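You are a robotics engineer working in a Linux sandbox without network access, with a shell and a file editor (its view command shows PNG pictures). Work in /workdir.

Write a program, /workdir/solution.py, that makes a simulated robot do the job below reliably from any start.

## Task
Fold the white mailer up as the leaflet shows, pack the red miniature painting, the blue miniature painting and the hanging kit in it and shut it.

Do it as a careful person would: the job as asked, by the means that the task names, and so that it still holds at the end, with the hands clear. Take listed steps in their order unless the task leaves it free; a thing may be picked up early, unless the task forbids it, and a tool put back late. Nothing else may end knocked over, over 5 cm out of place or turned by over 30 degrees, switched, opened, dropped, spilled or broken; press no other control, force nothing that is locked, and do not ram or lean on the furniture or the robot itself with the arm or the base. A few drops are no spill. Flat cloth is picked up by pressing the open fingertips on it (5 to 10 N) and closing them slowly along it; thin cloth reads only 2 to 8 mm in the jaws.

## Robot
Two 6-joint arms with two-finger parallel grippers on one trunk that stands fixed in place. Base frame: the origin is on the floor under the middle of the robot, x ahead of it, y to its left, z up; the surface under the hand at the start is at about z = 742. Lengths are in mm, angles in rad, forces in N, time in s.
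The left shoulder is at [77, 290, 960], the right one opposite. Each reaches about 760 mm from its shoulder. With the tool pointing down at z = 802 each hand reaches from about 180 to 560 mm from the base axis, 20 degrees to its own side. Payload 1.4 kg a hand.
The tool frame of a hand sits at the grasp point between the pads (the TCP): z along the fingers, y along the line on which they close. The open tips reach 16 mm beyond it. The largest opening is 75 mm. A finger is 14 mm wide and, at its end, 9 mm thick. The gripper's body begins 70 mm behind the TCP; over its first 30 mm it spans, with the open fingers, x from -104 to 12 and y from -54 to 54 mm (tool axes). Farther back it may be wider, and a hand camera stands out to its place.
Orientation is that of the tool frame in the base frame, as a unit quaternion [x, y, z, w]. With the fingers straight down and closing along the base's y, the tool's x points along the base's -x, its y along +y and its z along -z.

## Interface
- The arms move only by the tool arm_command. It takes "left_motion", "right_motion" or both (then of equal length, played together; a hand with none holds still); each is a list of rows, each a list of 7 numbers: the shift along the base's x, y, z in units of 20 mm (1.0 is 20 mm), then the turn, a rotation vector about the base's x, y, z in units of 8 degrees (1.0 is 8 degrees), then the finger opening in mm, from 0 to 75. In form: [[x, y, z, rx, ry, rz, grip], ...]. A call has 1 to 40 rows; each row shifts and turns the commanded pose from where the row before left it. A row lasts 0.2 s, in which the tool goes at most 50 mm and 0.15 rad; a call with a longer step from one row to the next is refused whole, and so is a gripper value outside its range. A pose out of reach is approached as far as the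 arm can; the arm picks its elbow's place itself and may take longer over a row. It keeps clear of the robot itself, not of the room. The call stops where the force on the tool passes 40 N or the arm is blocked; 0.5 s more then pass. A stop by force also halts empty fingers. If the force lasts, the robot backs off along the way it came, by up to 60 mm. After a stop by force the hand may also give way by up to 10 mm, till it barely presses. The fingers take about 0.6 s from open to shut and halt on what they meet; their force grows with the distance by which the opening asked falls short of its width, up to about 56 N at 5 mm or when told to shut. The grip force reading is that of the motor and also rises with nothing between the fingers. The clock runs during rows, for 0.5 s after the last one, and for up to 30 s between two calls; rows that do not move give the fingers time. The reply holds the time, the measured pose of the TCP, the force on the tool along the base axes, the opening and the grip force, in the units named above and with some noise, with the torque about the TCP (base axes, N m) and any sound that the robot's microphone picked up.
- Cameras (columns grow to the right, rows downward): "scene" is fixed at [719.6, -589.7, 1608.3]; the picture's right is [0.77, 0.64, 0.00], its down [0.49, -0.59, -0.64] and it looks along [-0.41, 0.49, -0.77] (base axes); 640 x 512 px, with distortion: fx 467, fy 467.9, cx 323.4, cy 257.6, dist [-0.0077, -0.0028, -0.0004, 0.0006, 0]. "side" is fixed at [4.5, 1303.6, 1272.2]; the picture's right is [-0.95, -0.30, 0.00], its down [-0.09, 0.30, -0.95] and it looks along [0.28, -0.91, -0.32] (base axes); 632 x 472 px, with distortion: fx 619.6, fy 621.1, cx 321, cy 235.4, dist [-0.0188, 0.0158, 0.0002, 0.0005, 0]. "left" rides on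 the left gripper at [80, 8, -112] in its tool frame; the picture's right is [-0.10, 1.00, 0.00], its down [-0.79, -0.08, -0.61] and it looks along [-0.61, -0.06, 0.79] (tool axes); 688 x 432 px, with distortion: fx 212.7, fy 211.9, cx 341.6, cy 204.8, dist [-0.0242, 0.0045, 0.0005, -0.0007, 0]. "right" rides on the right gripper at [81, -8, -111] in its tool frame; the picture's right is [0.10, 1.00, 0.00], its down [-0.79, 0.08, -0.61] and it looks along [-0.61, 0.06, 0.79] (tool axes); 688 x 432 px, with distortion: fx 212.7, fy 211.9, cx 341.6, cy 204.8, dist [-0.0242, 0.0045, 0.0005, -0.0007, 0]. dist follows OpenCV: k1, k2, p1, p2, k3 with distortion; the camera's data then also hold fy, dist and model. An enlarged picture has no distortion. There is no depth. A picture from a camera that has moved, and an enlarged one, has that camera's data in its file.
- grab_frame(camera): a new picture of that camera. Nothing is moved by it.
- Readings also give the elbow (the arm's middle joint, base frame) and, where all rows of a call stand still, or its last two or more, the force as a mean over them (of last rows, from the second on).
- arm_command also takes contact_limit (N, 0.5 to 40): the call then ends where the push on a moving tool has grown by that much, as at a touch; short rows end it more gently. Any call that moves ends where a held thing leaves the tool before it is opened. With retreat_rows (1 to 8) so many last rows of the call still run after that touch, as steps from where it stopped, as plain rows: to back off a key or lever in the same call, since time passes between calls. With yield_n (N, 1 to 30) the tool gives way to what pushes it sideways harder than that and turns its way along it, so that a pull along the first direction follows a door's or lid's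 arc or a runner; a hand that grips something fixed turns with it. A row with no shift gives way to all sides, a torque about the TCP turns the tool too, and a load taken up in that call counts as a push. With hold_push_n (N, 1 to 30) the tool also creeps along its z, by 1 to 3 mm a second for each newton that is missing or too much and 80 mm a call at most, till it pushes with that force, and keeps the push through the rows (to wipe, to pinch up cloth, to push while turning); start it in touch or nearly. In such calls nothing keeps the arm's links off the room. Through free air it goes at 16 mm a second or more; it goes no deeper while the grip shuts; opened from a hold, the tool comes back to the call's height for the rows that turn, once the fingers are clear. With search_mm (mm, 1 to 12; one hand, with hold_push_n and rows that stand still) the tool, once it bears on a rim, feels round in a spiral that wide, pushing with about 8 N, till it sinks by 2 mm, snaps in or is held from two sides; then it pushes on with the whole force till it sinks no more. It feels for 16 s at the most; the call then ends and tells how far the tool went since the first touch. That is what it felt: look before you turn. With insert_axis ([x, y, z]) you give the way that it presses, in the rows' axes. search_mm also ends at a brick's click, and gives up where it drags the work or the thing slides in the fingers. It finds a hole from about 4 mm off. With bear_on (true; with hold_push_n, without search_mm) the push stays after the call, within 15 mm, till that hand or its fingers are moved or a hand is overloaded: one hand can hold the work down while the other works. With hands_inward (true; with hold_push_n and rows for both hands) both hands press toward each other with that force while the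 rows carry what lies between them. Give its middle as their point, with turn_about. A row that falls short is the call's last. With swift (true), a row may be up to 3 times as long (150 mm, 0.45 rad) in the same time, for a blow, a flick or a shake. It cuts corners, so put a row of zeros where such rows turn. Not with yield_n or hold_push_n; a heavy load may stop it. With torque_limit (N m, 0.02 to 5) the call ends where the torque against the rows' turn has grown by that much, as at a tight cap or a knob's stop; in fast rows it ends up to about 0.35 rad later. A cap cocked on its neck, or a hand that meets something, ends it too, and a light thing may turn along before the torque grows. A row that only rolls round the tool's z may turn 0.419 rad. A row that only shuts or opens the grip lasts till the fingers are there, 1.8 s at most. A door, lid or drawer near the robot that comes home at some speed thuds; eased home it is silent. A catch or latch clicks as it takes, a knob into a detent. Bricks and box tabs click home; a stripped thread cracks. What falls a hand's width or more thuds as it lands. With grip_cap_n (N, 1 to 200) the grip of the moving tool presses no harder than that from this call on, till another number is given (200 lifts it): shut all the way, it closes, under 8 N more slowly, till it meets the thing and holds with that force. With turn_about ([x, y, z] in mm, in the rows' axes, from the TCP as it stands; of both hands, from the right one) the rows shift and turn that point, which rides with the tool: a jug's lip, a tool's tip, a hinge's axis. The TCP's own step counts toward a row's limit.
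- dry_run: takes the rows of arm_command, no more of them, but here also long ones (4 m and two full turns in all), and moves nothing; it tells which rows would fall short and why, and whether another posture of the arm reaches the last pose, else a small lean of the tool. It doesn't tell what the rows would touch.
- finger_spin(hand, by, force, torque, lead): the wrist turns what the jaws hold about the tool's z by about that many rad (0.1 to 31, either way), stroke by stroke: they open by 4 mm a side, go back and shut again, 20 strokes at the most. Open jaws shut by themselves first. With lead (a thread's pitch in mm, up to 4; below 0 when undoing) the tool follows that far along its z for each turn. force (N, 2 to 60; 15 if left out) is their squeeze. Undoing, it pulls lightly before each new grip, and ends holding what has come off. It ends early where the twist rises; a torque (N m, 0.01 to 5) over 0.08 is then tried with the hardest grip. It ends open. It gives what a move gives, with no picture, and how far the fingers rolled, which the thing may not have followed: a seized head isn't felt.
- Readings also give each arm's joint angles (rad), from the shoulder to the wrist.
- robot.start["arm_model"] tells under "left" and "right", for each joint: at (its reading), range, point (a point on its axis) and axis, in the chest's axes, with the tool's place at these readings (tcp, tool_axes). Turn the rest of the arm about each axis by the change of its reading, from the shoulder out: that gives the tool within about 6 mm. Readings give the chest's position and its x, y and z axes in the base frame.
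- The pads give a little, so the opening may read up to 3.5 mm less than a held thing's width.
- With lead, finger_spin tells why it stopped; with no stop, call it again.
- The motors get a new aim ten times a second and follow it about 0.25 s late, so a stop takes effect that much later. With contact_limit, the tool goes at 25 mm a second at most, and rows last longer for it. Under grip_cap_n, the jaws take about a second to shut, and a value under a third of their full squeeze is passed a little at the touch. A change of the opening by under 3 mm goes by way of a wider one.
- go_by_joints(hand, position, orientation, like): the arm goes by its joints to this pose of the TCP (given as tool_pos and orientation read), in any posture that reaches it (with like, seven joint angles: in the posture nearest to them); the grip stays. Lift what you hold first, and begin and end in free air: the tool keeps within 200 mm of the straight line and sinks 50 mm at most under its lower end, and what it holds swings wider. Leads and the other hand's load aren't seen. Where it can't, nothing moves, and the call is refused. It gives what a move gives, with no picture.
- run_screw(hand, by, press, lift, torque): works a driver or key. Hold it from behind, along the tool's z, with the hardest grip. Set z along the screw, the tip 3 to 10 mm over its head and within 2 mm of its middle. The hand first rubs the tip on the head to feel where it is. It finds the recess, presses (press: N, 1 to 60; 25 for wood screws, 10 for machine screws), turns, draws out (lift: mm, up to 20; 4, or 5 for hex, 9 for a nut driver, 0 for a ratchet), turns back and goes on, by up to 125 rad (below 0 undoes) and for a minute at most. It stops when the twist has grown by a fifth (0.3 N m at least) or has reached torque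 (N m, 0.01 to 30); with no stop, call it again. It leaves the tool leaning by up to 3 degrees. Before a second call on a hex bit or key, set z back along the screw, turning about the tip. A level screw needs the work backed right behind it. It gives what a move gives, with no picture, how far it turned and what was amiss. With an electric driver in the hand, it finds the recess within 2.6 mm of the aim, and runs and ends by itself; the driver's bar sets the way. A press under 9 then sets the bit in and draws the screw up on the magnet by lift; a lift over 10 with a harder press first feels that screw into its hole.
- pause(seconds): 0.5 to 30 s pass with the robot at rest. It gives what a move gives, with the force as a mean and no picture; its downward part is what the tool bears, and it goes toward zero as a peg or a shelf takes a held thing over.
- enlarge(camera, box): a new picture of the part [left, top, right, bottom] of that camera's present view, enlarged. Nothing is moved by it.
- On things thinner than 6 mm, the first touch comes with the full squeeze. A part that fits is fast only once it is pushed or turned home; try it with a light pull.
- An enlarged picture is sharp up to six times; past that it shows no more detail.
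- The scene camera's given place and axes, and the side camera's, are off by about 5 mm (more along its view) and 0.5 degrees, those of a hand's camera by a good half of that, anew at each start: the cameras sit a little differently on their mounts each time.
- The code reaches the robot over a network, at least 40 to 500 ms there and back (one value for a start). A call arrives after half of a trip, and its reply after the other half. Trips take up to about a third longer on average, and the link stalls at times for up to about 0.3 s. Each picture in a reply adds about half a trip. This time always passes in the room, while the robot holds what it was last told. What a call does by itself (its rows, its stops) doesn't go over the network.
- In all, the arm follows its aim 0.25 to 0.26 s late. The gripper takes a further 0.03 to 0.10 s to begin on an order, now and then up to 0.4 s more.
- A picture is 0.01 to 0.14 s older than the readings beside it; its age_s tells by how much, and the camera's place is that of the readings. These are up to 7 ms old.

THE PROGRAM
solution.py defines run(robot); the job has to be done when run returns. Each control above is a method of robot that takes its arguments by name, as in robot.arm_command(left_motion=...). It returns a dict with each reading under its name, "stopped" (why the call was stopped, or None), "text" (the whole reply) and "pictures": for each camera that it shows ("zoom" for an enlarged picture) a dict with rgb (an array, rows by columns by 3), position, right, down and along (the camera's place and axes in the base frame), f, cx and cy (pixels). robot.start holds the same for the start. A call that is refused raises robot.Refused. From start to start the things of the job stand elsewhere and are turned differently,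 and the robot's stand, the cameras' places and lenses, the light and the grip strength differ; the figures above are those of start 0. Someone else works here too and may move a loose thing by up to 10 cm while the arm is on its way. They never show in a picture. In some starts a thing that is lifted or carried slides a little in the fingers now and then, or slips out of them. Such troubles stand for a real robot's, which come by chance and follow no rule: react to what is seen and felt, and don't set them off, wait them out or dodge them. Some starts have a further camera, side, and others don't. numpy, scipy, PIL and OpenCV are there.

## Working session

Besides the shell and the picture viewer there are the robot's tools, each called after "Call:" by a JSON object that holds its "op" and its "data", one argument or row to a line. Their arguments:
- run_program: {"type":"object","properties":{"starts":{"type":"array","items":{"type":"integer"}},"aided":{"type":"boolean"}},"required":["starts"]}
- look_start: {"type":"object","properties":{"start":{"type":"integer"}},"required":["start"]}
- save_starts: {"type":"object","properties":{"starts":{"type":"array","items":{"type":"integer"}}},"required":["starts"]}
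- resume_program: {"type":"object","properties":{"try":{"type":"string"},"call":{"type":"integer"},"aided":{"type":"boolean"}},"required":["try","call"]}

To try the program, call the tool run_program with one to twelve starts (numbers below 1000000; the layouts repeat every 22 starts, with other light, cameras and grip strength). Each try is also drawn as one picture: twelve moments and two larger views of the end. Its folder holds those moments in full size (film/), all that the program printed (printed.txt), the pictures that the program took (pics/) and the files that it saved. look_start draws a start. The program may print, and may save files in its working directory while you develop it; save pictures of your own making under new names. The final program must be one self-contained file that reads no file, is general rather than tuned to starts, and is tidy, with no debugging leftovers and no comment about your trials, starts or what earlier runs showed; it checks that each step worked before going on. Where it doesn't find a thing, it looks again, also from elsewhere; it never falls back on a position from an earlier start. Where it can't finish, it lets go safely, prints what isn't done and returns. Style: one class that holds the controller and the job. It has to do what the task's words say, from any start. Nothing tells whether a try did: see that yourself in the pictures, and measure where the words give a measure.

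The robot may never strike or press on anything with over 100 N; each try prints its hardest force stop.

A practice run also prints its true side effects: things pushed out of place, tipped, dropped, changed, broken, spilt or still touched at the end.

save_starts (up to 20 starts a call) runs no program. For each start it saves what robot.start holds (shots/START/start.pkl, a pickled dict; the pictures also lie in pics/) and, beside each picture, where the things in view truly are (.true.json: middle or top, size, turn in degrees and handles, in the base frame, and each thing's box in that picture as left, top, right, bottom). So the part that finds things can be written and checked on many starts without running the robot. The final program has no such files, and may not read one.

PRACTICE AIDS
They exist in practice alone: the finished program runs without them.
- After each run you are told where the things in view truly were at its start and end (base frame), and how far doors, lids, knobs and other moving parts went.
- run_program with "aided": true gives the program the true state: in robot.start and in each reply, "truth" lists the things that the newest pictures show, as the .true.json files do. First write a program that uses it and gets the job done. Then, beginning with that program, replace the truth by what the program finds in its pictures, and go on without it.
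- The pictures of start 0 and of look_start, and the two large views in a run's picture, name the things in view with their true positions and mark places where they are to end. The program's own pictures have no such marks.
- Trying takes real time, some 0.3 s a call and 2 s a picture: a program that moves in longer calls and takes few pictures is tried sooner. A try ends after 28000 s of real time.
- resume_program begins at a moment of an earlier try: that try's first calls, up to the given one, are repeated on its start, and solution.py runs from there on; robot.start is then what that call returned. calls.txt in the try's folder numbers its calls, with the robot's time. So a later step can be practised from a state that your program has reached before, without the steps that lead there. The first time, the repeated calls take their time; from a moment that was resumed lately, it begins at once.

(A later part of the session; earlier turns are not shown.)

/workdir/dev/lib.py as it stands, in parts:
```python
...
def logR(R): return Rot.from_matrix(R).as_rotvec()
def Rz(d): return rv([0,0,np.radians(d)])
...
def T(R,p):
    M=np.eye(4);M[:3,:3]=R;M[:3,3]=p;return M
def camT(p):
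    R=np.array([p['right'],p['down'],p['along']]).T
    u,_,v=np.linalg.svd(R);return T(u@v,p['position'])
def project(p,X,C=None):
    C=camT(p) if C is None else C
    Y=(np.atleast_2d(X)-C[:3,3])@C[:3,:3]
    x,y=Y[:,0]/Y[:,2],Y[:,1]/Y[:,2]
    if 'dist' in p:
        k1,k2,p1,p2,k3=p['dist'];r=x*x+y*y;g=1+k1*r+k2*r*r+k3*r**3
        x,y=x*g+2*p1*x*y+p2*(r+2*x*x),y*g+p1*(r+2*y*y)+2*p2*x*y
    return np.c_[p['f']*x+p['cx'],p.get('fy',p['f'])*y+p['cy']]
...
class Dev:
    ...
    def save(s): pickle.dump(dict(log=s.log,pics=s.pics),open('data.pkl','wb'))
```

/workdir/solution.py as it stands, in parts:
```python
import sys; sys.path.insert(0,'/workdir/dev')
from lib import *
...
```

Call:
{"op": "run_program", "data": {
  "starts": [1],
  "aided": true
}}

```text
start 1: the program ran to its end; ended at 67 s after 65 calls; force stops 0; side effects: none; picture: runs/005_start1/film.png
truly, at the start (base frame, mm): white mailer middle [373.0, 16.0, 743.0], turned -101.0 degrees; red miniature painting middle [353.0, 446.0, 750.0], turned 94.0 degrees; white mailer inside top [377.0, 15.0, 745.0], turned -101.0 degrees; blue miniature painting middle [550.0, 308.0, 750.0], turned -60.0 degrees; hanging kit middle [497.0, -234.0, 750.0], turned -132.0 degrees; white mailer left front ear middle [304.0, 146.0, 743.0], turned to -0.0 degrees (shut 90.0, open 0.0); white mailer left inner wall middle [411.0, 221.0, 743.0], turned to 0.0 degrees (shut 90.0, open 0.0); white mailer left wall top middle [404.0, 183.0, 743.0], turned to 0.0 degrees (shut 90.0, open 0.0); white mailer left outer wall middle [397.0, 144.0, 743.0], turned to -0.0 degrees (shut 90.0, open 0.0); white mailer left back ear middle [484.0, 112.0, 743.0], turned to 0.0 degrees (shut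 90.0, open 0.0); white mailer front wall middle [282.0, 33.0, 743.0], turned to 0.0 degrees (shut 90.0, open 0.0); white mailer right inner wall middle [334.0, -190.0, 743.0], turned to 0.0 degrees (shut 90.0, open 0.0); white mailer back wall middle [464.0, -1.0, 743.0], turned to -0.0 degrees (shut 90.0, open 0.0); white mailer right wall top middle [342.0, -151.0, 743.0], turned to 0.0 degrees (shut 90.0, open 0.0); white mailer left lid wing middle [574.0, 89.0, 743.0], turned to 0.0 degrees (shut 90.0, open 0.0); white mailer right front ear middle [262.0, -81.0, 743.0], turned to -0.0 degrees (shut 90.0, open 0.0)
truly, at the end (base frame, mm): white mailer middle [373.0, 16.0, 743.0], turned -101.0 degrees; red miniature painting middle [353.0, 446.0, 750.0], turned 94.0 degrees; white mailer inside top [377.0, 15.0, 745.0], turned -101.0 degrees; blue miniature painting middle [550.0, 308.0, 750.0], turned -60.0 degrees; hanging kit middle [497.0, -234.0, 750.0], turned -132.0 degrees; white mailer left inner wall middle [411.0, 221.0, 743.0], turned to 0.0 degrees (shut 90.0, open 0.0); white mailer right inner wall middle [334.0, -190.0, 743.0], turned to 0.0 degrees (shut 90.0, open 0.0); white mailer left wall top middle [404.0, 183.0, 743.0], turned to 0.0 degrees (shut 90.0, open 0.0); white mailer right wall top middle [342.0, -151.0, 743.0], turned to 0.0 degrees (shut 90.0, open 0.0); white mailer left front ear middle [304.0, 146.0, 743.0], turned to -0.0 degrees (shut 90.0, open 0.0); white mailer left outer wall middle [397.0, 144.0, 743.0], turned to -0.0 degrees (shut 90.0, open 0.0); white mailer right outer wall middle [349.0, -112.0, 743.0], turned to -0.0 degrees (shut 90.0, open 0.0); white mailer right back ear middle [442.0, -114.0, 743.0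], turned to 0.0 degrees (shut 90.0, open 0.0); white mailer right front ear middle [262.0, -81.0, 743.0], turned to -0.0 degrees (shut 90.0, open 0.0)
truly, parts that move: white mailer left front ear turns from 90 (shut) to 0 (open) degrees: -0 at the start, -0 to -0 on the way, -0 at the end; white mailer left inner wall turns from 90 (shut) to 0 (open) degrees: 0 at the start, 0 to 0 on the way, 0 at the end; white mailer left wall top turns from 90 (shut) to 0 (open) degrees: 0 at the start, 0 to 0 on the way, 0 at the end; white mailer left outer wall turns from 90 (shut) to 0 (open) degrees: -0 at the start, -0 to -0 on the way, -0 at the end; white mailer left back ear turns from 90 (shut) to 0 (open) degrees: 0 at the start, 0 to 0 on the way, 0 at the end; white mailer front wall turns from 90 (shut) to 0 (open) degrees: 0 at the start, 0 to 0 on the way, 0 at the end; white mailer right inner wall turns from 90 (shut) to 0 (open) degrees: 0 at the start, 0 to 0 on the way, 0 at the end; white mailer back wall turns from 90 (shut) to 0 (open) degrees: -0 at the start, -0 to -0 on the way, -0 at the end
[2.8] aside l:[300.  480.4 950.9] e[0.  0.4 0.9] F[-3.3 -3.5 -1.6] w75.2 r:[ 149.5 -599.6  950.7] e[-0.5  0.4  0.7] F[-1.5  2.6 -0.5] w75.1  
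[7.9] left l:[331.3  59.7 901.6] e[ 1.3 -0.3  1.6] F[-7.4  5.4 -2.4] w75.2  
[10.1] left l:[330.9  60.  901.7] e[0.9 0.  1.7] F[ 6.9 -5.   0.7] w75.2  ['left hand out of reach, approached as far as the arm can: row 6 (row 6: joint 4 at its end (1 is at the shoulder); short by 2.0 mm and 0.052 rad)']
[12.0] left l:[418.7   1.6 861.7] e[-1.3  1.6  1.7] F[ 0.1 -0.4  0.7] w75.2  
[14.2] left l:[421.3   0.9 857.7] e[ 1.3  0.9 -2.3] F[ 1.4 -1.2 -0.5] w75.2  
[18.3] left l:[417.8  -0.  857.4] e[-2.2 -0.  -2.6] F[ 8.4 -7.5 -0.8] w75.2  
[20.2] left l:[300.9   3.  818.2] e[ 0.9  3.  -1.8] F[ 1.9 -1.1 -1.4] w75.2  
[23.2] left l:[500.2 100.2 862. ] e[0.2 0.2 2. ] F[-7.2  2.8 -1. ] w75.2  
[25.7] left l:[400.8  80.4 861.1] e[0.8 0.4 1.1] F[ 5.4 -3.6  1. ] w75.2  
[28.2] left l:[398.9  81.  857.9] e[-1.1  1.  -2.1] F[ 4.2 -0.7  0. ] w75.2  
[30.5] left l:[280.    0.1 850.6] e[-0.   0.1  0.6] F[-0.8  6.4 -0.3] w75.2  
[35.2]  l:[299.5 480.6 948.3] e[-0.5  0.6 -1.7] F[ 1.7  0.3 -0.7] w75.2  
[40.3] right r:[328.8 -61.5 899.9] e[-1.2 -1.5 -0.1] F[-4.9 -2.8 -0.7] w75.1  
[42.7] right r:[328.4 -61.2 899.2] e[-1.6 -1.2 -0.8] F[-1.9 -2.6 -1.5] w75.1  ['right hand out of reach, approached as far as the arm can: row 7 (row 7: joint 4 at its end (1 is at the shoulder); short by 2.0 mm and 0.087 rad)']
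[44.3] right r:[416.   -0.9 859. ] e[-4.  -0.9 -1. ] F[-9.2 -8.1 -1.7] w75.1  
[46.6] right r:[417.5  -2.8 853.8] e[-2.5 -2.8 -6.2] F[ 0.5  0.2 -1.3] w75.1  
[50.7] right r:[416.2  -1.  854.2] e[-3.8 -1.  -5.8] F[4.3 2.8 0.2] w75.1  
[52.6] right r:[297.1  -1.5 815.1] e[-2.9 -1.5 -4.9] F[ 5.7  5.1 -0.7] w75.1  
[55.5] right r:[ 495.7 -100.4  859.1] e[-4.3 -0.4 -0.9] F[-8.6 -3.  -0.2] w75.1  
[58.0] right r:[397.1 -80.5 858.2] e[-2.9 -0.5 -1.8] F[-6.2 -5.9 -0.3] w75.1  
[60.5] right r:[396.5 -80.2 855.4] e[-3.5 -0.2 -4.6] F[6.2 1.3 0.1] w75.1  
[62.7] right r:[278.   -1.9 846.5] e[-2.  -1.9 -3.5] F[-1.1 -4.6 -0.1] w75.1  
[67.4]  r:[ 296.8 -478.   946.5] e[-3.2  2.  -3.5] F[-5.9  4.  -1.9] w75.1
```

```bash
cd /workdir; cat > dev/view.py <<'E'
import sys; sys.path.insert(0,'/workdir/dev')
from lib import *
def load(run):
    import glob
    return pickle.load(open(glob.glob(f'/workdir/runs/{int(run):03d}_*/data.pkl')[0],'rb'))
def sheet(ims,cols=3,w=None,name='/tmp/v.png',labels=None):
    w=w or min(640,1920//cols);h=int(w*max(i.shape[0]/i.shape[1] for i in ims))
    rows=-(-len(ims)//cols);S=np.zeros((rows*h,cols*w,3),np.uint8)
    for k,im in enumerate(ims):
        im=cv2.resize(np.ascontiguousarray(im),(w,min(h,int(w*im.shape[0]/im.shape[1]))),interpolation=cv2.INTER_AREA)
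        cv2.putText(im,str(labels[k] if labels else k),(4,16),0,0.55,(255,255,0),2)
        S[k//cols*h:k//cols*h+im.shape[0],k%cols*w:k%cols*w+w]=im
    cv2.imwrite(name,S[...,::-1])
if __name__=='__main__':
    D=load(sys.argv[1]);P=D['pics']
    idx=list(range(len(P)))
    if len(sys.argv)>2 and sys.argv[2]!='all':
        a=sys.argv[2]
        idx=eval('idx['+a+']') if ':' in a else ([int(x) for x in a.split(',')] if a[0] in '-0123456789' else [i for i in idx if a in P[i]['tag'] or a==P[i]['cam']])
    cols=int(sys.argv[3]) if len(sys.argv)>3 else 3
    sheet([P[i]['rgb'] for i in idx],cols,int(sys.argv[4]) if len(sys.argv)>4 else None,labels=[f"{i} {P[i]['tag']}" for i in idx])
E
python3 dev/view.py 5 grip 4 480
```

```text
(no output)
```

View /tmp/v.png

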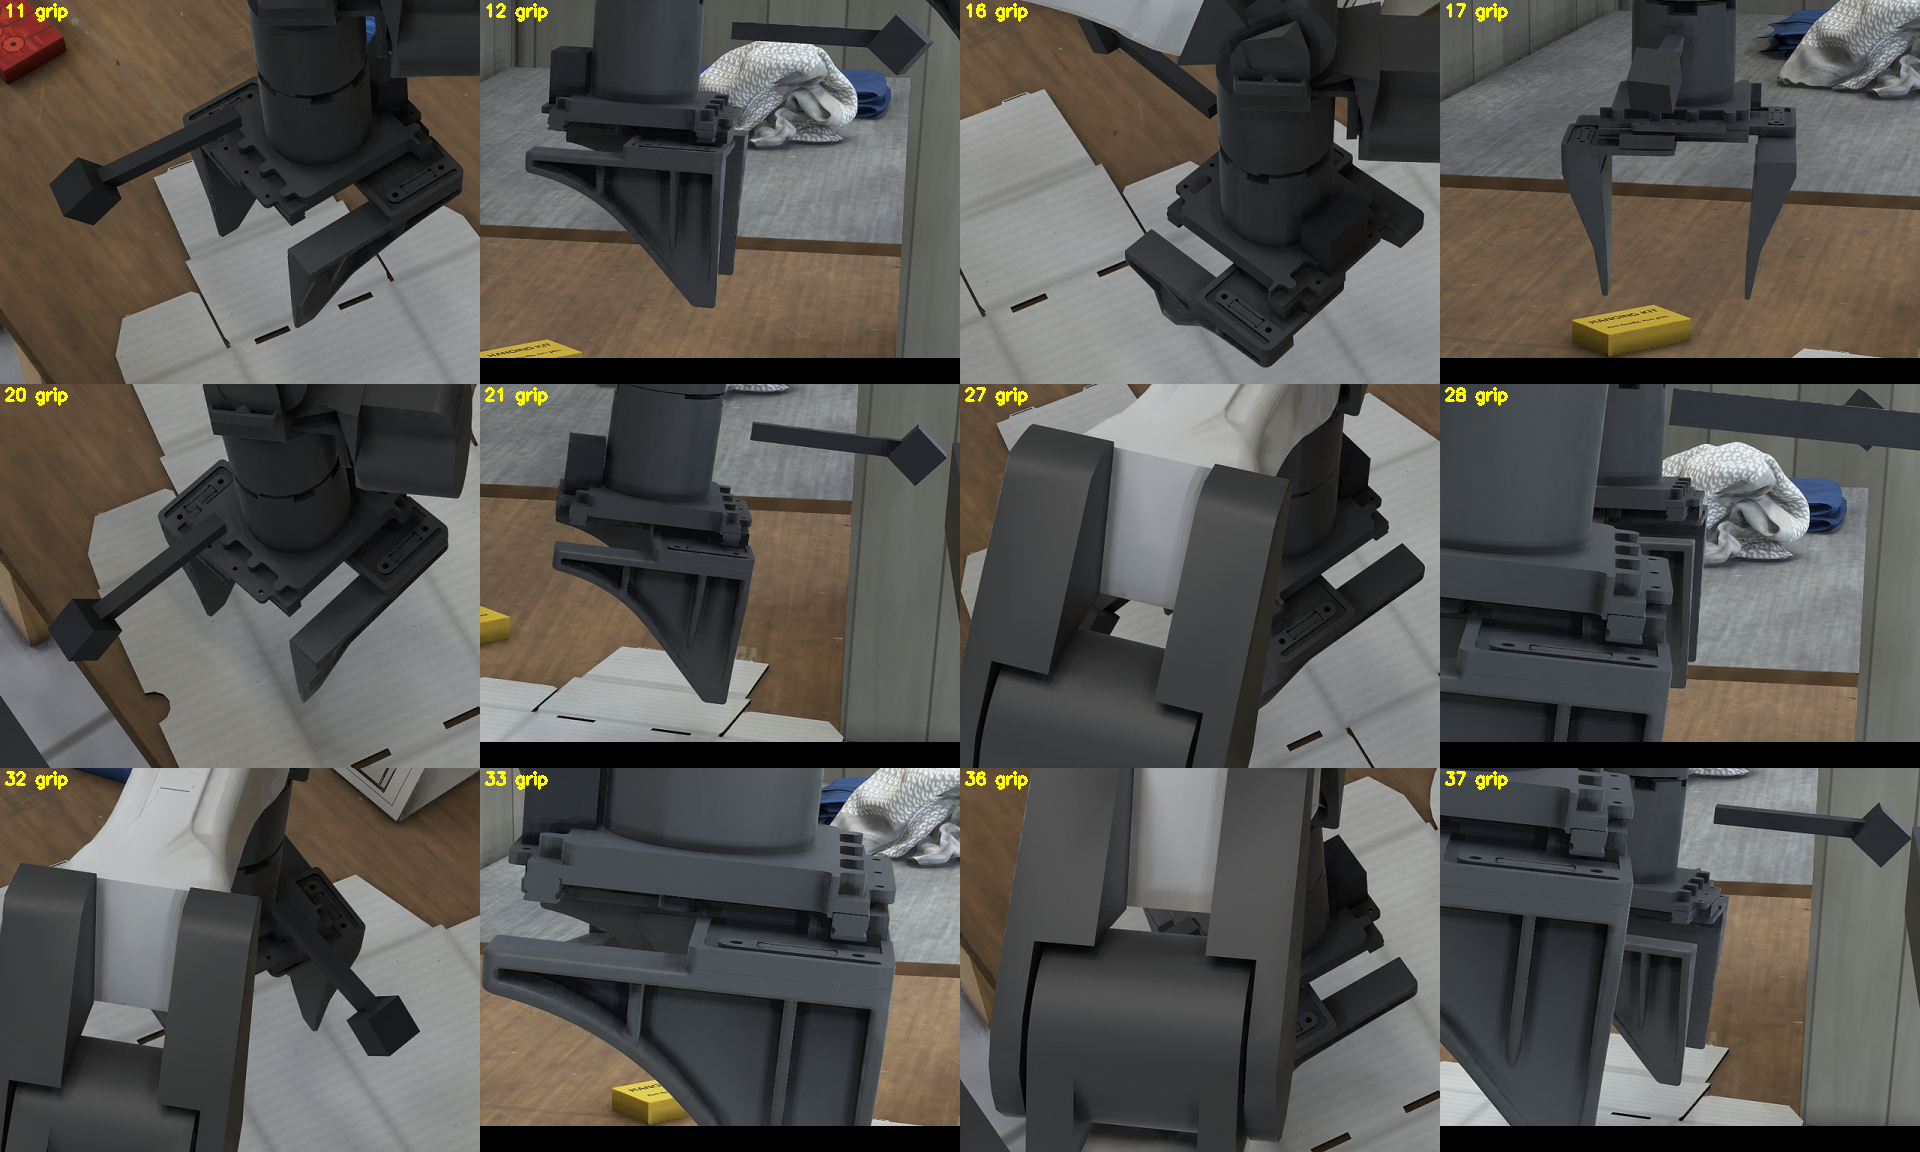

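```bash
cd /workdir; cat > dev/rect.py <<'E'
from view import *
D=load(5);P=D['pics']
M=T(Rz(-101),[373,16,742])
s=3.0
xs=np.arange(-270,270,1/s);ys=np.arange(330,-150,-1/s)
X,Y=np.meshgrid(xs,ys);W=(np.c_[X.ravel(),Y.ravel(),np.full(X.size,2.7),np.ones(X.size)]@M.T)[:,:3]
out=np.zeros(X.shape+(3,),np.uint8);best=np.full(X.shape,-1e9)
for p in P[:10]:
    u=project(p,W).astype(np.float32).reshape(X.shape+(2,))
    im=cv2.remap(p['rgb'],u[...,0],u[...,1],cv2.INTER_CUBIC)
    H,Wd=p['rgb'].shape[:2]
    m=np.minimum(np.minimum(u[...,0],Wd-1-u[...,0]),np.minimum(u[...,1],H-1-u[...,1]))
    sc=np.where(m>1,p['f']+m,-1e9)
    k=sc>best;out[k]=im[k];best[k]=sc[k]
np.save('/tmp/rect.npy',out)
for x in range(-250,251,50): cv2.line(out,(int((x+270)*s),0),(int((x+270)*s),15),(0,255,0));cv2.putText(out,str(x),(int((x+270)*s),30),0,.5,(0,255,0))
for y in range(-100,301,50): cv2.line(out,(0,int((330-y)*s)),(15,int((330-y)*s)),(0,255,0));cv2.putText(out,str(y),(20,int((330-y)*s)),0,.5,(0,255,0))
cv2.imwrite('/tmp/v.png',out[...,::-1])
E
cd dev; python3 rect.py
```

```text
(no output)
```

View /tmp/v.png

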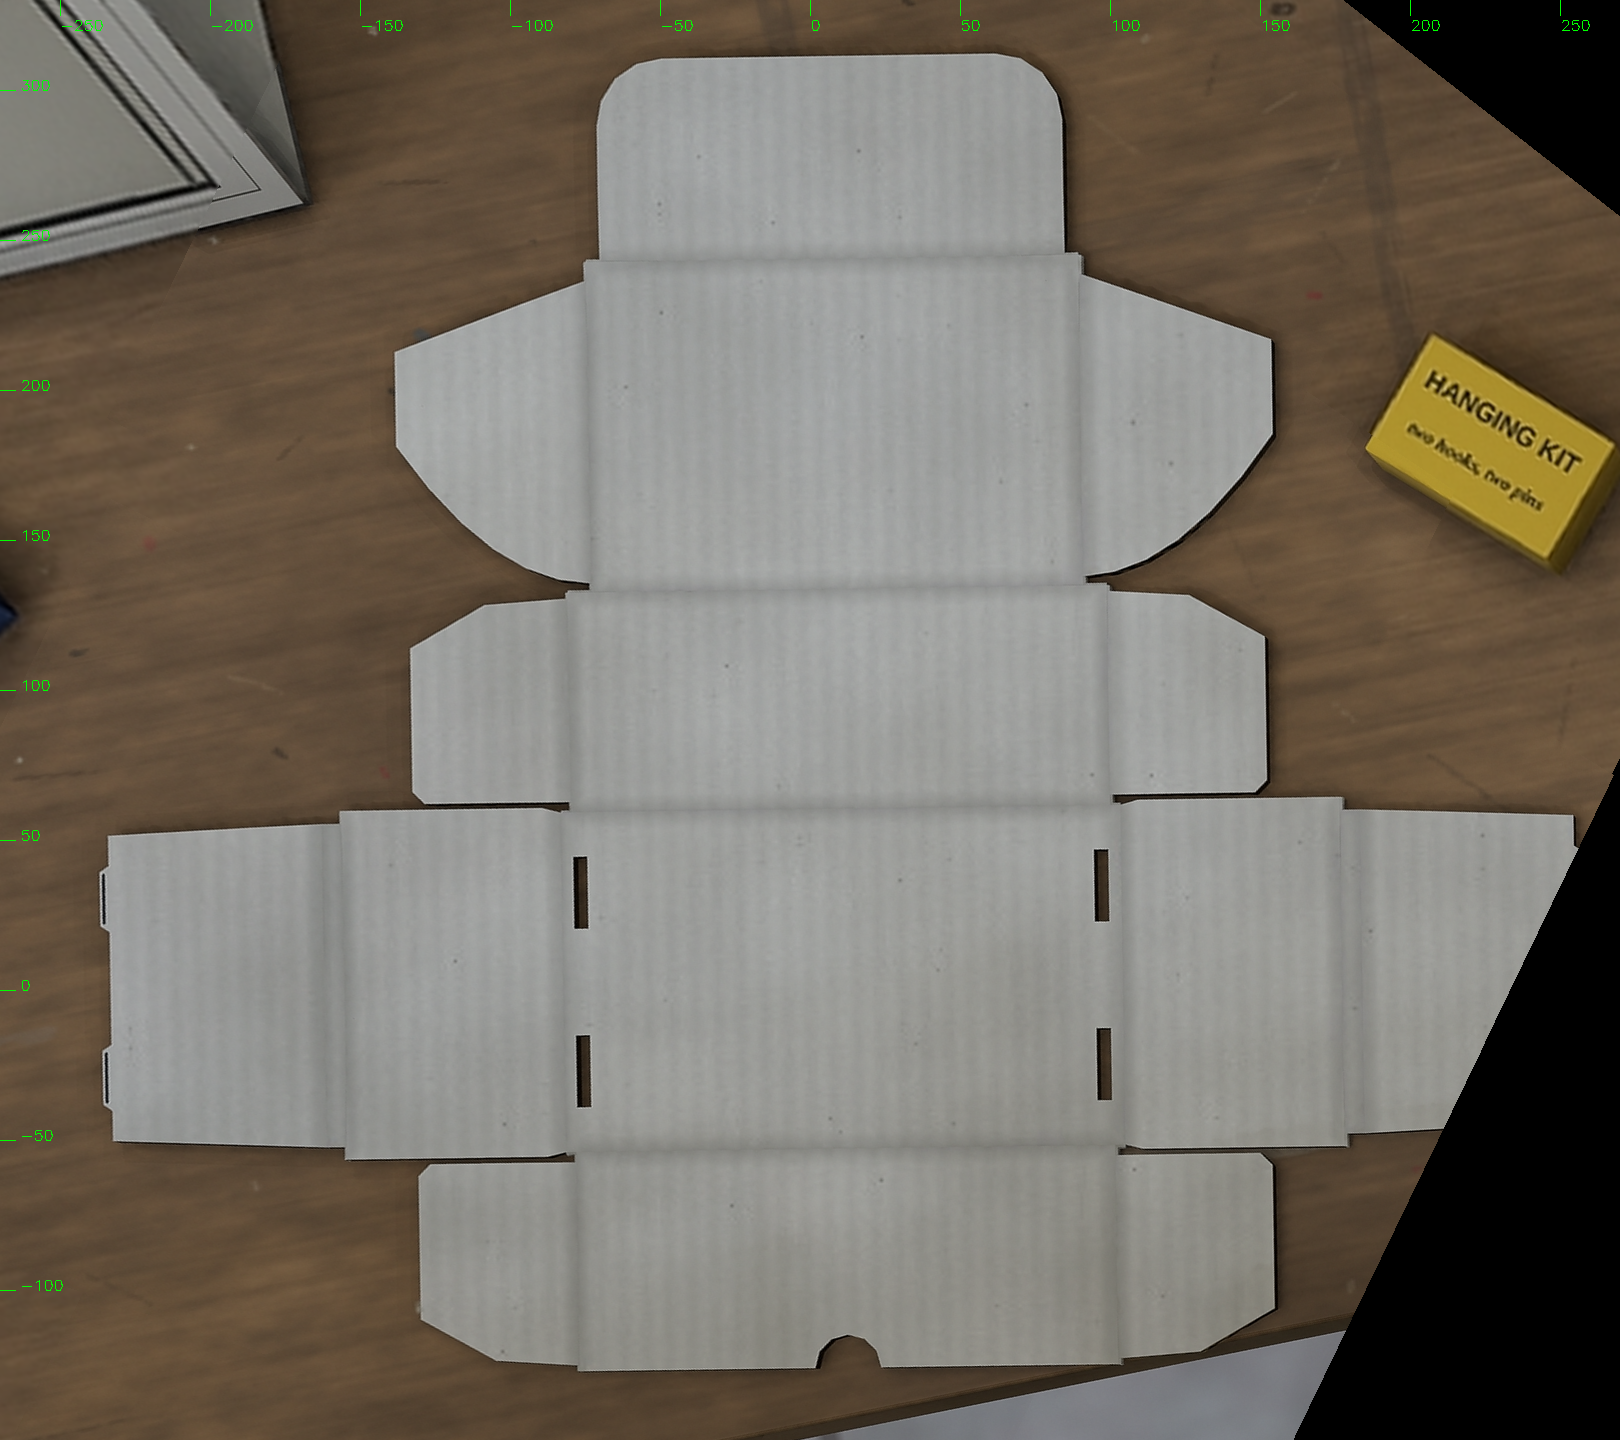

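```bash
cd /workdir/dev; cat > outl.py <<'E'
from view import *
im=np.load('/tmp/rect.npy');s=3
m=((im[...,2]>115)&(im[...,0].astype(int)-im[...,2]<25)).astype(np.uint8)
n,l,st,_=cv2.connectedComponentsWithStats(m);k=l[900,800]
cs,h=cv2.findContours((l==k).astype(np.uint8),cv2.RETR_CCOMP,cv2.CHAIN_APPROX_NONE)
f=lambda c:np.c_[c[:,0,0]/s-270,330-c[:,0,1]/s]
slots=[f(c) for c in cs if 600<cv2.contourArea(c)<2000]
C=np.array([x.mean(0) for x in slots]);print(C);c0=C.mean(0)
a=np.arctan2(*(C[C[:,0]>0].mean(0)-C[C[:,0]<0].mean(0))[::-1]);print(c0,np.degrees(a))
R=rv([0,0,a])[:2,:2]
for x in slots: y=(x-c0)@R;print(y.min(0),y.max(0))
c=max(cs,key=cv2.contourArea);p=(f(cv2.approxPolyDP(c,1.5,True))-c0)@R
print(' '.join(f'({x:.1f},{y:.1f})' for x,y in p))
E
python3 outl.py
```

```text
[[-75.6 -27. ]
 [ 97.9 -24.5]
 [-76.6  32.6]
 [ 97.   35.1]]
[10.7  4.1] 0.8105817915488397
[-89.5 -42.2] [-83.9 -17.5]
[ 84.  -42.3] [ 89.7 -17.6]
[-89.6  17.5] [-84.1  42.2]
[84.  17.4] [89.6 42.1]
(63.6,305.7) (56.7,307.2) (-52.7,307.4) (-64.4,305.5) (-71.4,301.0) (-76.2,293.4) (-77.6,286.4) (-77.3,241.1) (-78.0,240.4) (-82.0,240.5) (-83.0,239.5) (-82.7,233.5) (-146.1,210.7) (-146.2,179.4) (-135.0,164.5) (-120.2,149.7) (-114.6,144.9) (-105.7,139.4) (-92.8,134.3) (-82.1,132.8) (-82.9,130.1) (-89.5,130.2) (-90.5,129.6) (-90.6,127.6) (-117.6,125.9) (-142.4,112.0) (-142.5,64.3) (-138.5,60.2) (-90.2,60.2) (-89.5,57.9) (-90.2,56.9) (-92.9,56.9) (-93.2,56.3) (-99.2,58.0) (-166.5,58.0) (-166.9,53.6) (-244.0,50.7) (-243.8,41.1) (-247.2,38.1) (-247.1,21.8) (-243.8,18.4) (-243.6,-18.6) (-246.7,-20.6) (-247.1,-24.9) (-246.6,-38.9) (-243.6,-41.0) (-243.8,-50.6) (-166.5,-53.7) (-166.5,-58.0) (-99.2,-58.0) (-93.5,-56.4) (-92.5,-57.4) (-92.2,-56.4) (-89.8,-56.5) (-89.2,-57.5) (-89.8,-57.8) (-89.5,-59.8) (-90.2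,-60.5) (-137.9,-60.1) (-141.9,-64.1) (-141.9,-111.7) (-117.1,-125.7) (-89.8,-127.5) (-89.9,-129.5) (-11.2,-129.6) (-9.8,-124.3) (-5.4,-120.0) (-1.0,-118.7) (5.3,-119.8) (10.2,-125.2) (11.1,-129.6) (90.8,-129.7) (89.8,-129.3) (89.9,-127.7) (89.2,-127.3) (89.9,-127.0) (89.9,-125.3) (88.6,-124.7) (88.6,-123.7) (89.6,-123.0) (89.7,-116.7) (89.3,-117.7) (87.3,-117.3) (87.3,-116.3) (89.0,-115.0) (89.0,-114.3) (87.4,-114.0) (87.7,-113.0) (88.7,-113.7) (89.1,-111.7) (88.1,-110.0) (88.8,-108.7) (87.8,-106.3) (88.2,-105.3) (87.2,-104.0) (88.2,-103.7) (87.2,-102.6) (88.2,-101.7) (86.2,-99.6) (88.3,-99.0) (87.3,-96.6) (88.0,-96.3) (87.3,-96.6) (86.6,-95.6) (88.0,-95.3) (87.0,-94.6) (88.7,-91.3) (88.0,-90.6) (88.7,-88.7) (91.0,-91.7) (90.2,-99.7) (90.9,-101.4) (90.5,-106.7) (91.7,-113.0) (90.7,-116.7) (91.3,-117.4) (91.6,-124.7) (92.2,-126.7) (93.2,-127.1) (91.2,-127.4) (117.9,-125.7) (142.1,-112.1) (142.1,-64.1) (138.5,-60.4) (90.8,-60.4) (90.5,-58.7) (90.1,-60.3) (90.2,-56.3) (92.5,-56.4) (93.2,-57.4) (93.9,-56.4) (99.5,-58.1) (167.2,-58.1) (167.6,-53.8) (199.3,-52.9) (245.6,39.1) (244.3,40.8) (244.1,50.8) (167.4,53.6) (167.2,57.9) (98.5,57.9) (93.8,56.3) (90.5,57.7) (91.2,60.3) (138.5,60.3) (142.2,64.3) (142.2,111.6) (117.4,126.0) (91.1,127.7) (89.8,130.3) (82.8,130.4) (82.5,132.8) (92.6,134.3) (104.3,138.8) (112.4,143.7) (122.1,151.6) (135.0,165.0) (145.9,179.9) (145.6,210.9) (82.6,233.8) (82.7,239.8) (81.4,240.8) (77.1,240.9) (77.0,286.2) (75.8,292.6) (71.2,300.3)
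```

```bash
cd /workdir/dev; cat > geo.py <<'E'
from lib import *
HALF=[(0,-118.6),(5.4,-120),(9.6,-124),(11.1,-129.6),(90.3,-129.6),(90.3,-127.5),(117.5,-125.8),(142.2,-111.8),(142.2,-64.2),(138.3,-60.3),(138.3,-58),(166.8,-58),(166.8,-53.7),(244,-50.7),(244,-41),(247,-38.5),(247,-21),(244,-18.5),(244,18.5),(247,21),(247,38.5),(244,41),(244,50.7),(166.8,53.7),(166.8,58),(138.3,58),(138.3,60.3),(142.2,64.2),(142.2,111.8),(117.5,125.8),(90.3,127.6),(90.3,130.2),(82.6,130.2),(82.6,132.8),(92.7,134.3),(105,139),(113,144),(121,150.6),(135,164.8),(146,179.6),(145.8,210.8),(82.6,233.6),(82.6,240.5),(77.3,240.5),(77.3,286.3),(76,293),(71.3,300.7),(64,305.6),(55,307.3)]
OUT=np.array(HALF+[(-x,y) for x,y in HALF[:0:-1]],float)
def samples(poly,step=4):
    P=[];N=[]
    for a,b in zip(poly,np.roll(poly,-1,0)):
        L=np.linalg.norm(b-a)
        if L<5:continue
        n=max(1,int(L/step));t=(np.arange(n)+.5)/n
        P+=list(a+t[:,None]*(b-a));N+=[np.array([(b-a)[1],-(b-a)[0]])/L]*n
    return np.array(P),np.array(N)
def draw(im,u,col=(0,255,0),closed=True):
    if np.abs(u).max()<1e5: cv2.polylines(im,[np.round(u*16).astype(np.int32)],closed,col,1,cv2.LINE_AA,4)
E
cat > t1.py <<'E'
from view import *
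from geo import *
D=load(5);P=[p for p in D['pics'] if p['tag']=='view']
M=T(Rz(-101),[373,16,742]);ims=[]
for p in P[:6]+P[10:16]:
    im=p['rgb'].copy();X=(np.c_[OUT,np.full(len(OUT),3),np.ones(len(OUT))]@M.T)[:,:3]
    draw(im,project(p,X));ims.append(im)
sheet(ims,3,560)
E
python3 t1.py
```

```text
(no output)
```

View /tmp/v.png

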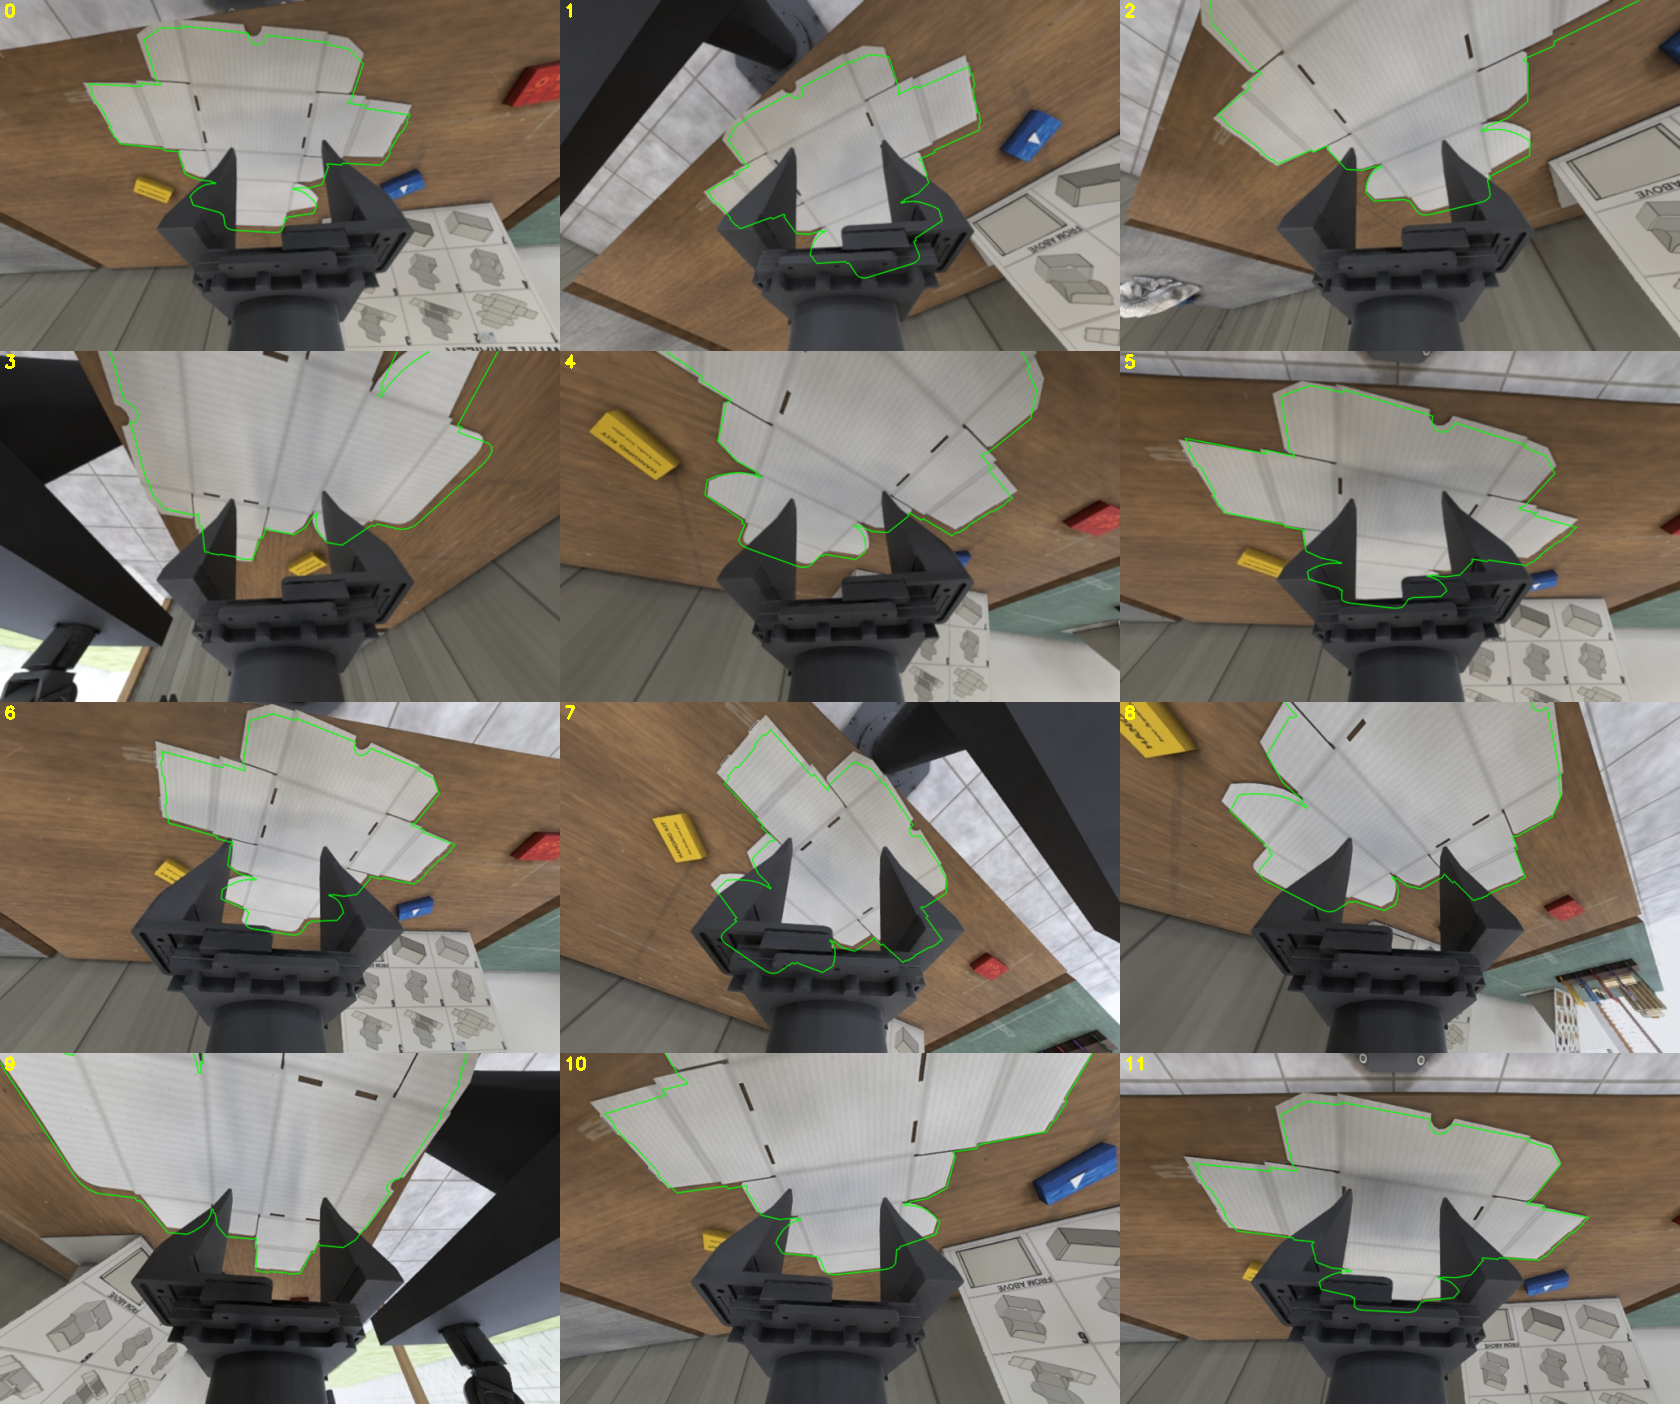

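```bash
cd /workdir/dev; cat >> geo.py <<'E'
from scipy.optimize import least_squares
from scipy.ndimage import map_coordinates
SP,SN=samples(OUT)
def tf(M,X): return np.atleast_2d(X)@M[:3,:3].T+M[:3,3]
def edge_match(p,C,X,X2,rng):
    """X on the edge, X2 just outside. returns idx, found px, normals"""
    im=p['rgb'].astype(np.float32);H,W=im.shape[:2]
    u=project(p,X,C);n=project(p,X2,C)-u
    front=((X-C[:3,3])@C[:3,2])>20
    t=project(p,X+np.cross([0,0,1],X2-X),C)-u
    nn=np.c_[t[:,1],-t[:,0]];nn*=np.sign((nn*n).sum(1))[:,None];nn/=np.linalg.norm(nn,axis=1)[:,None]
    ok=front&(u[:,0]>3)&(u[:,0]<W-4)&(u[:,1]>3)&(u[:,1]<H-4)
    s=np.arange(-rng-4,rng+4.01,0.5);Q=u[:,None]+s[None,:,None]*nn[:,None]
    V=np.stack([map_coordinates(im[...,c],[Q[...,1],Q[...,0]],order=1,mode='nearest') for c in range(3)],-1)
    B=V[...,2];wood=(V[...,0]-V[...,2])/(V.sum(-1)+10)
    g=B[:,6:-10]-B[:,10:-6];inner=wood[:,2:-14];outer=wood[:,16:]
    g=np.where((outer>0.10)&(inner<0.08),g,0)
    k=g.argmax(1);i=np.arange(len(k));ok&=(g[i,k]>25)&(k>0)&(k<g.shape[1]-1);k=np.clip(k,1,g.shape[1]-2)
    G=B[:,6:-10]-B[:,10:-6]
    a,b,c=G[i,k-1],G[i,k],G[i,k+1];off=np.clip((a-c)/(2*(a-2*b+c)-1e-6),-1,1)
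    d=s[8:-8][k]+off*.5
    return np.where(ok)[0],(u+d[:,None]*nn)[ok],nn[ok]
def fit_cam(p,M,z=2.0,C=None):
    C=camT(p) if C is None else C
    X=tf(M,np.c_[SP,np.full(len(SP),z)]);X2=tf(M,np.c_[SP+SN,np.full(len(SP),z)])
    for rng in(25,15,8,4,3):
        i,u,n=edge_match(p,C,X,X2,rng)
        f=lambda x:((project(p,X[i],C@T(rv(x[:3]/200),x[3:]))-u)*n).sum(1)
        r=least_squares(f,np.zeros(6),loss='cauchy',f_scale=rng/6);C=C@T(rv(r.x[:3]/200),r.x[3:])
    return C,len(i),np.median(np.abs(r.fun)),(X[i],u,n)
E
cat > t2.py <<'E'
from view import *
from geo import *
D=load(5);P=[p for p in D['pics'] if p['tag']=='view']
st=pickle.load(open('../shots/1/start.pkl','rb'))
M=T(Rz(-101),[373,16,742]);res=[]
for p in P:
    C,n,e,obs=fit_cam(p,M);C0=camT(p);h=p['cam'];s=p['state']
    Tl=T(Rot.from_quat(s[h+'_orientation']).as_matrix(),s[h+'_tool_pos']);mount=np.linalg.inv(Tl)@C0
    Tt=C@np.linalg.inv(mount)
    A=Arm(st['arm_model'][h],np.array(st['chest position']));F=A.fk(s[h+'_joint angles'])
    print(h,n,round(e,2),'tcp err',Tt[:3,3]-Tl[:3,3],'rot(base)',np.degrees(logR(Tt[:3,:3]@Tl[:3,:3].T)),'rot(tool)',np.degrees(logR(Tl[:3,:3].T@Tt[:3,:3])),'fk',F[:3,3]-Tl[:3,3],'mount',mount[:3,3])
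    res.append((h,np.array(s[h+'_joint angles']),C,mount,Tl,obs,{k:v for k,v in p.items() if k!='rgb'}))
pickle.dump(res,open('/tmp/cal.pkl','wb'))
E
python3 t2.py
```

```text
left 328 0.16 tcp err [ 3.7 -0.6 -0.8] rot(base) [ 0.6 -2.2 -1.4] rot(tool) [-0.6 -2.2  1.4] fk [ 0.1 -0.4  0.3] mount [  81.5    7.8 -110.2]
left 217 0.16 tcp err [ 5.5 -1.9 -3.1] rot(base) [ 0.4 -2.  -1.6] rot(tool) [-1.8 -1.5  1.2] fk [ 0.   0.3 -0.3] mount [  80.8    7.6 -109.6]
left 257 0.2 tcp err [ 1.1 -3.3 -1. ] rot(base) [ 0.9 -2.  -1.5] rot(tool) [-1.7 -1.2  1.7] fk [ 0.3 -0.3  0.3] mount [  81.     7.  -110.1]
left 211 0.16 tcp err [ 3.1 -3.4 -0.5] rot(base) [ 1.  -2.1 -1.3] rot(tool) [-2.1  0.7  1.5] fk [0.1 0.2 0.3] mount [  80.4    6.9 -110.5]
left 263 0.18 tcp err [ 0.1 -0.9 -1.3] rot(base) [ 1.  -1.8 -1.8] rot(tool) [ 0.1 -2.   1.8] fk [-0.4 -0.1  0.1] mount [  81.4    8.3 -110. ]
left 222 0.19 tcp err [ 2.7  1.6 -1.2] rot(base) [ 0.8 -1.9 -1.3] rot(tool) [-0.4 -2.   1.4] fk [ 0.3  0.1 -0.3] mount [  81.5    7.9 -110. ]
left 222 0.15 tcp err [ 1.2 -2.6  3. ] rot(base) [ 1.5 -1.8 -0.9] rot(tool) [-1.7 -0.6  1.8] fk [ 0.   0.1 -0.1] mount [  81.8    7.8 -110.6]
left 215 0.15 tcp err [ 4.4 -2.6 -1. ] rot(base) [ 0.5 -1.9 -1.6] rot(tool) [-0.1 -2.4  0.5] fk [ 0.1 -0.   0.3] mount [  80.8    7.7 -110.5]
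left 263 0.15 tcp err [ 0.6 -0.2 -2.2] rot(base) [ 1.4 -2.  -1.1] rot(tool) [-1.1 -1.4  2.1] fk [ 0.2 -0.4  0.2] mount [  80.5    9.2 -110.6]
left 270 0.15 tcp err [0.9 2.4 2.3] rot(base) [ 0.7 -1.9 -1.1] rot(tool) [ 0.5 -1.9  1.4] fk [ 0.3 -0.4 -0.2] mount [  81.7    7.9 -111.1]
right 305 0.12 tcp err [ 5.   1.6 -2.3] rot(base) [ 0.9 -1.1  1.1] rot(tool) [-0.9 -1.1 -1.1] fk [-0.2 -0.2  0.3] mount [  80.5   -6.9 -111.1]
right 209 0.1 tcp err [ 5.1  5.4 -6.4] rot(base) [ 1.6 -0.9  0.7] rot(tool) [-0.6 -1.7 -0.9] fk [0.1 0.  0.5] mount [  80.1   -7.2 -111.1]
right 235 0.13 tcp err [ 4.3  5.  -2.1] rot(base) [ 0.8 -0.9  1.2] rot(tool) [-0.2 -1.2 -1.3] fk [-0.   0.1  0.2] mount [  80.    -7.  -111.2]
right 186 0.1 tcp err [ 0.4  4.6 -3. ] rot(base) [ 1.1 -1.   0.9] rot(tool) [ 0.9 -1.2 -1. ] fk [-0.4 -0.   0. ] mount [  79.2   -7.2 -111.3]
right 237 0.14 tcp err [ 4.2 -1.4 -2.3] rot(base) [ 0.6 -0.8  1.3] rot(tool) [-1.  -0.4 -1.3] fk [ 0.5 -0.   0.3] mount [  81.    -7.3 -111. ]
right 217 0.18 tcp err [ 4.8  0.1 -2.8] rot(base) [ 0.6 -0.6  1. ] rot(tool) [-0.7 -0.5 -1. ] fk [0.2 0.1 0. ] mount [  80.2   -7.4 -111.2]
right 250 0.11 tcp err [3.1 2.5 3.3] rot(base) [ 0.1 -1.7  1.3] rot(tool) [ 0.3 -1.3 -1.6] fk [ 0.3 -0.1 -0.1] mount [  80.3   -7.4 -110.5]
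right 203 0.15 tcp err [ 5.9  1.  -4.3] rot(base) [ 0.9 -0.1  0.4] rot(tool) [-0.9 -0.2 -0.2] fk [ 0.2 -0.5 -0.4] mount [  80.6   -6.6 -111.5]
right 219 0.09 tcp err [ 3.7 -0.3  0.3] rot(base) [ 0.3 -2.2  0.9] rot(tool) [-0.6 -1.4 -1.9] fk [0.3 0.1 0.1] mount [  80.2   -8.1 -110.9]
right 282 0.11 tcp err [ 3.5 -0.2  1. ] rot(base) [-0.6 -0.2  1. ] rot(tool) [-0.3 -0.2 -1.2] fk [-0.   0.3  0.4] mount [  80.8   -7.2 -112.1]
```

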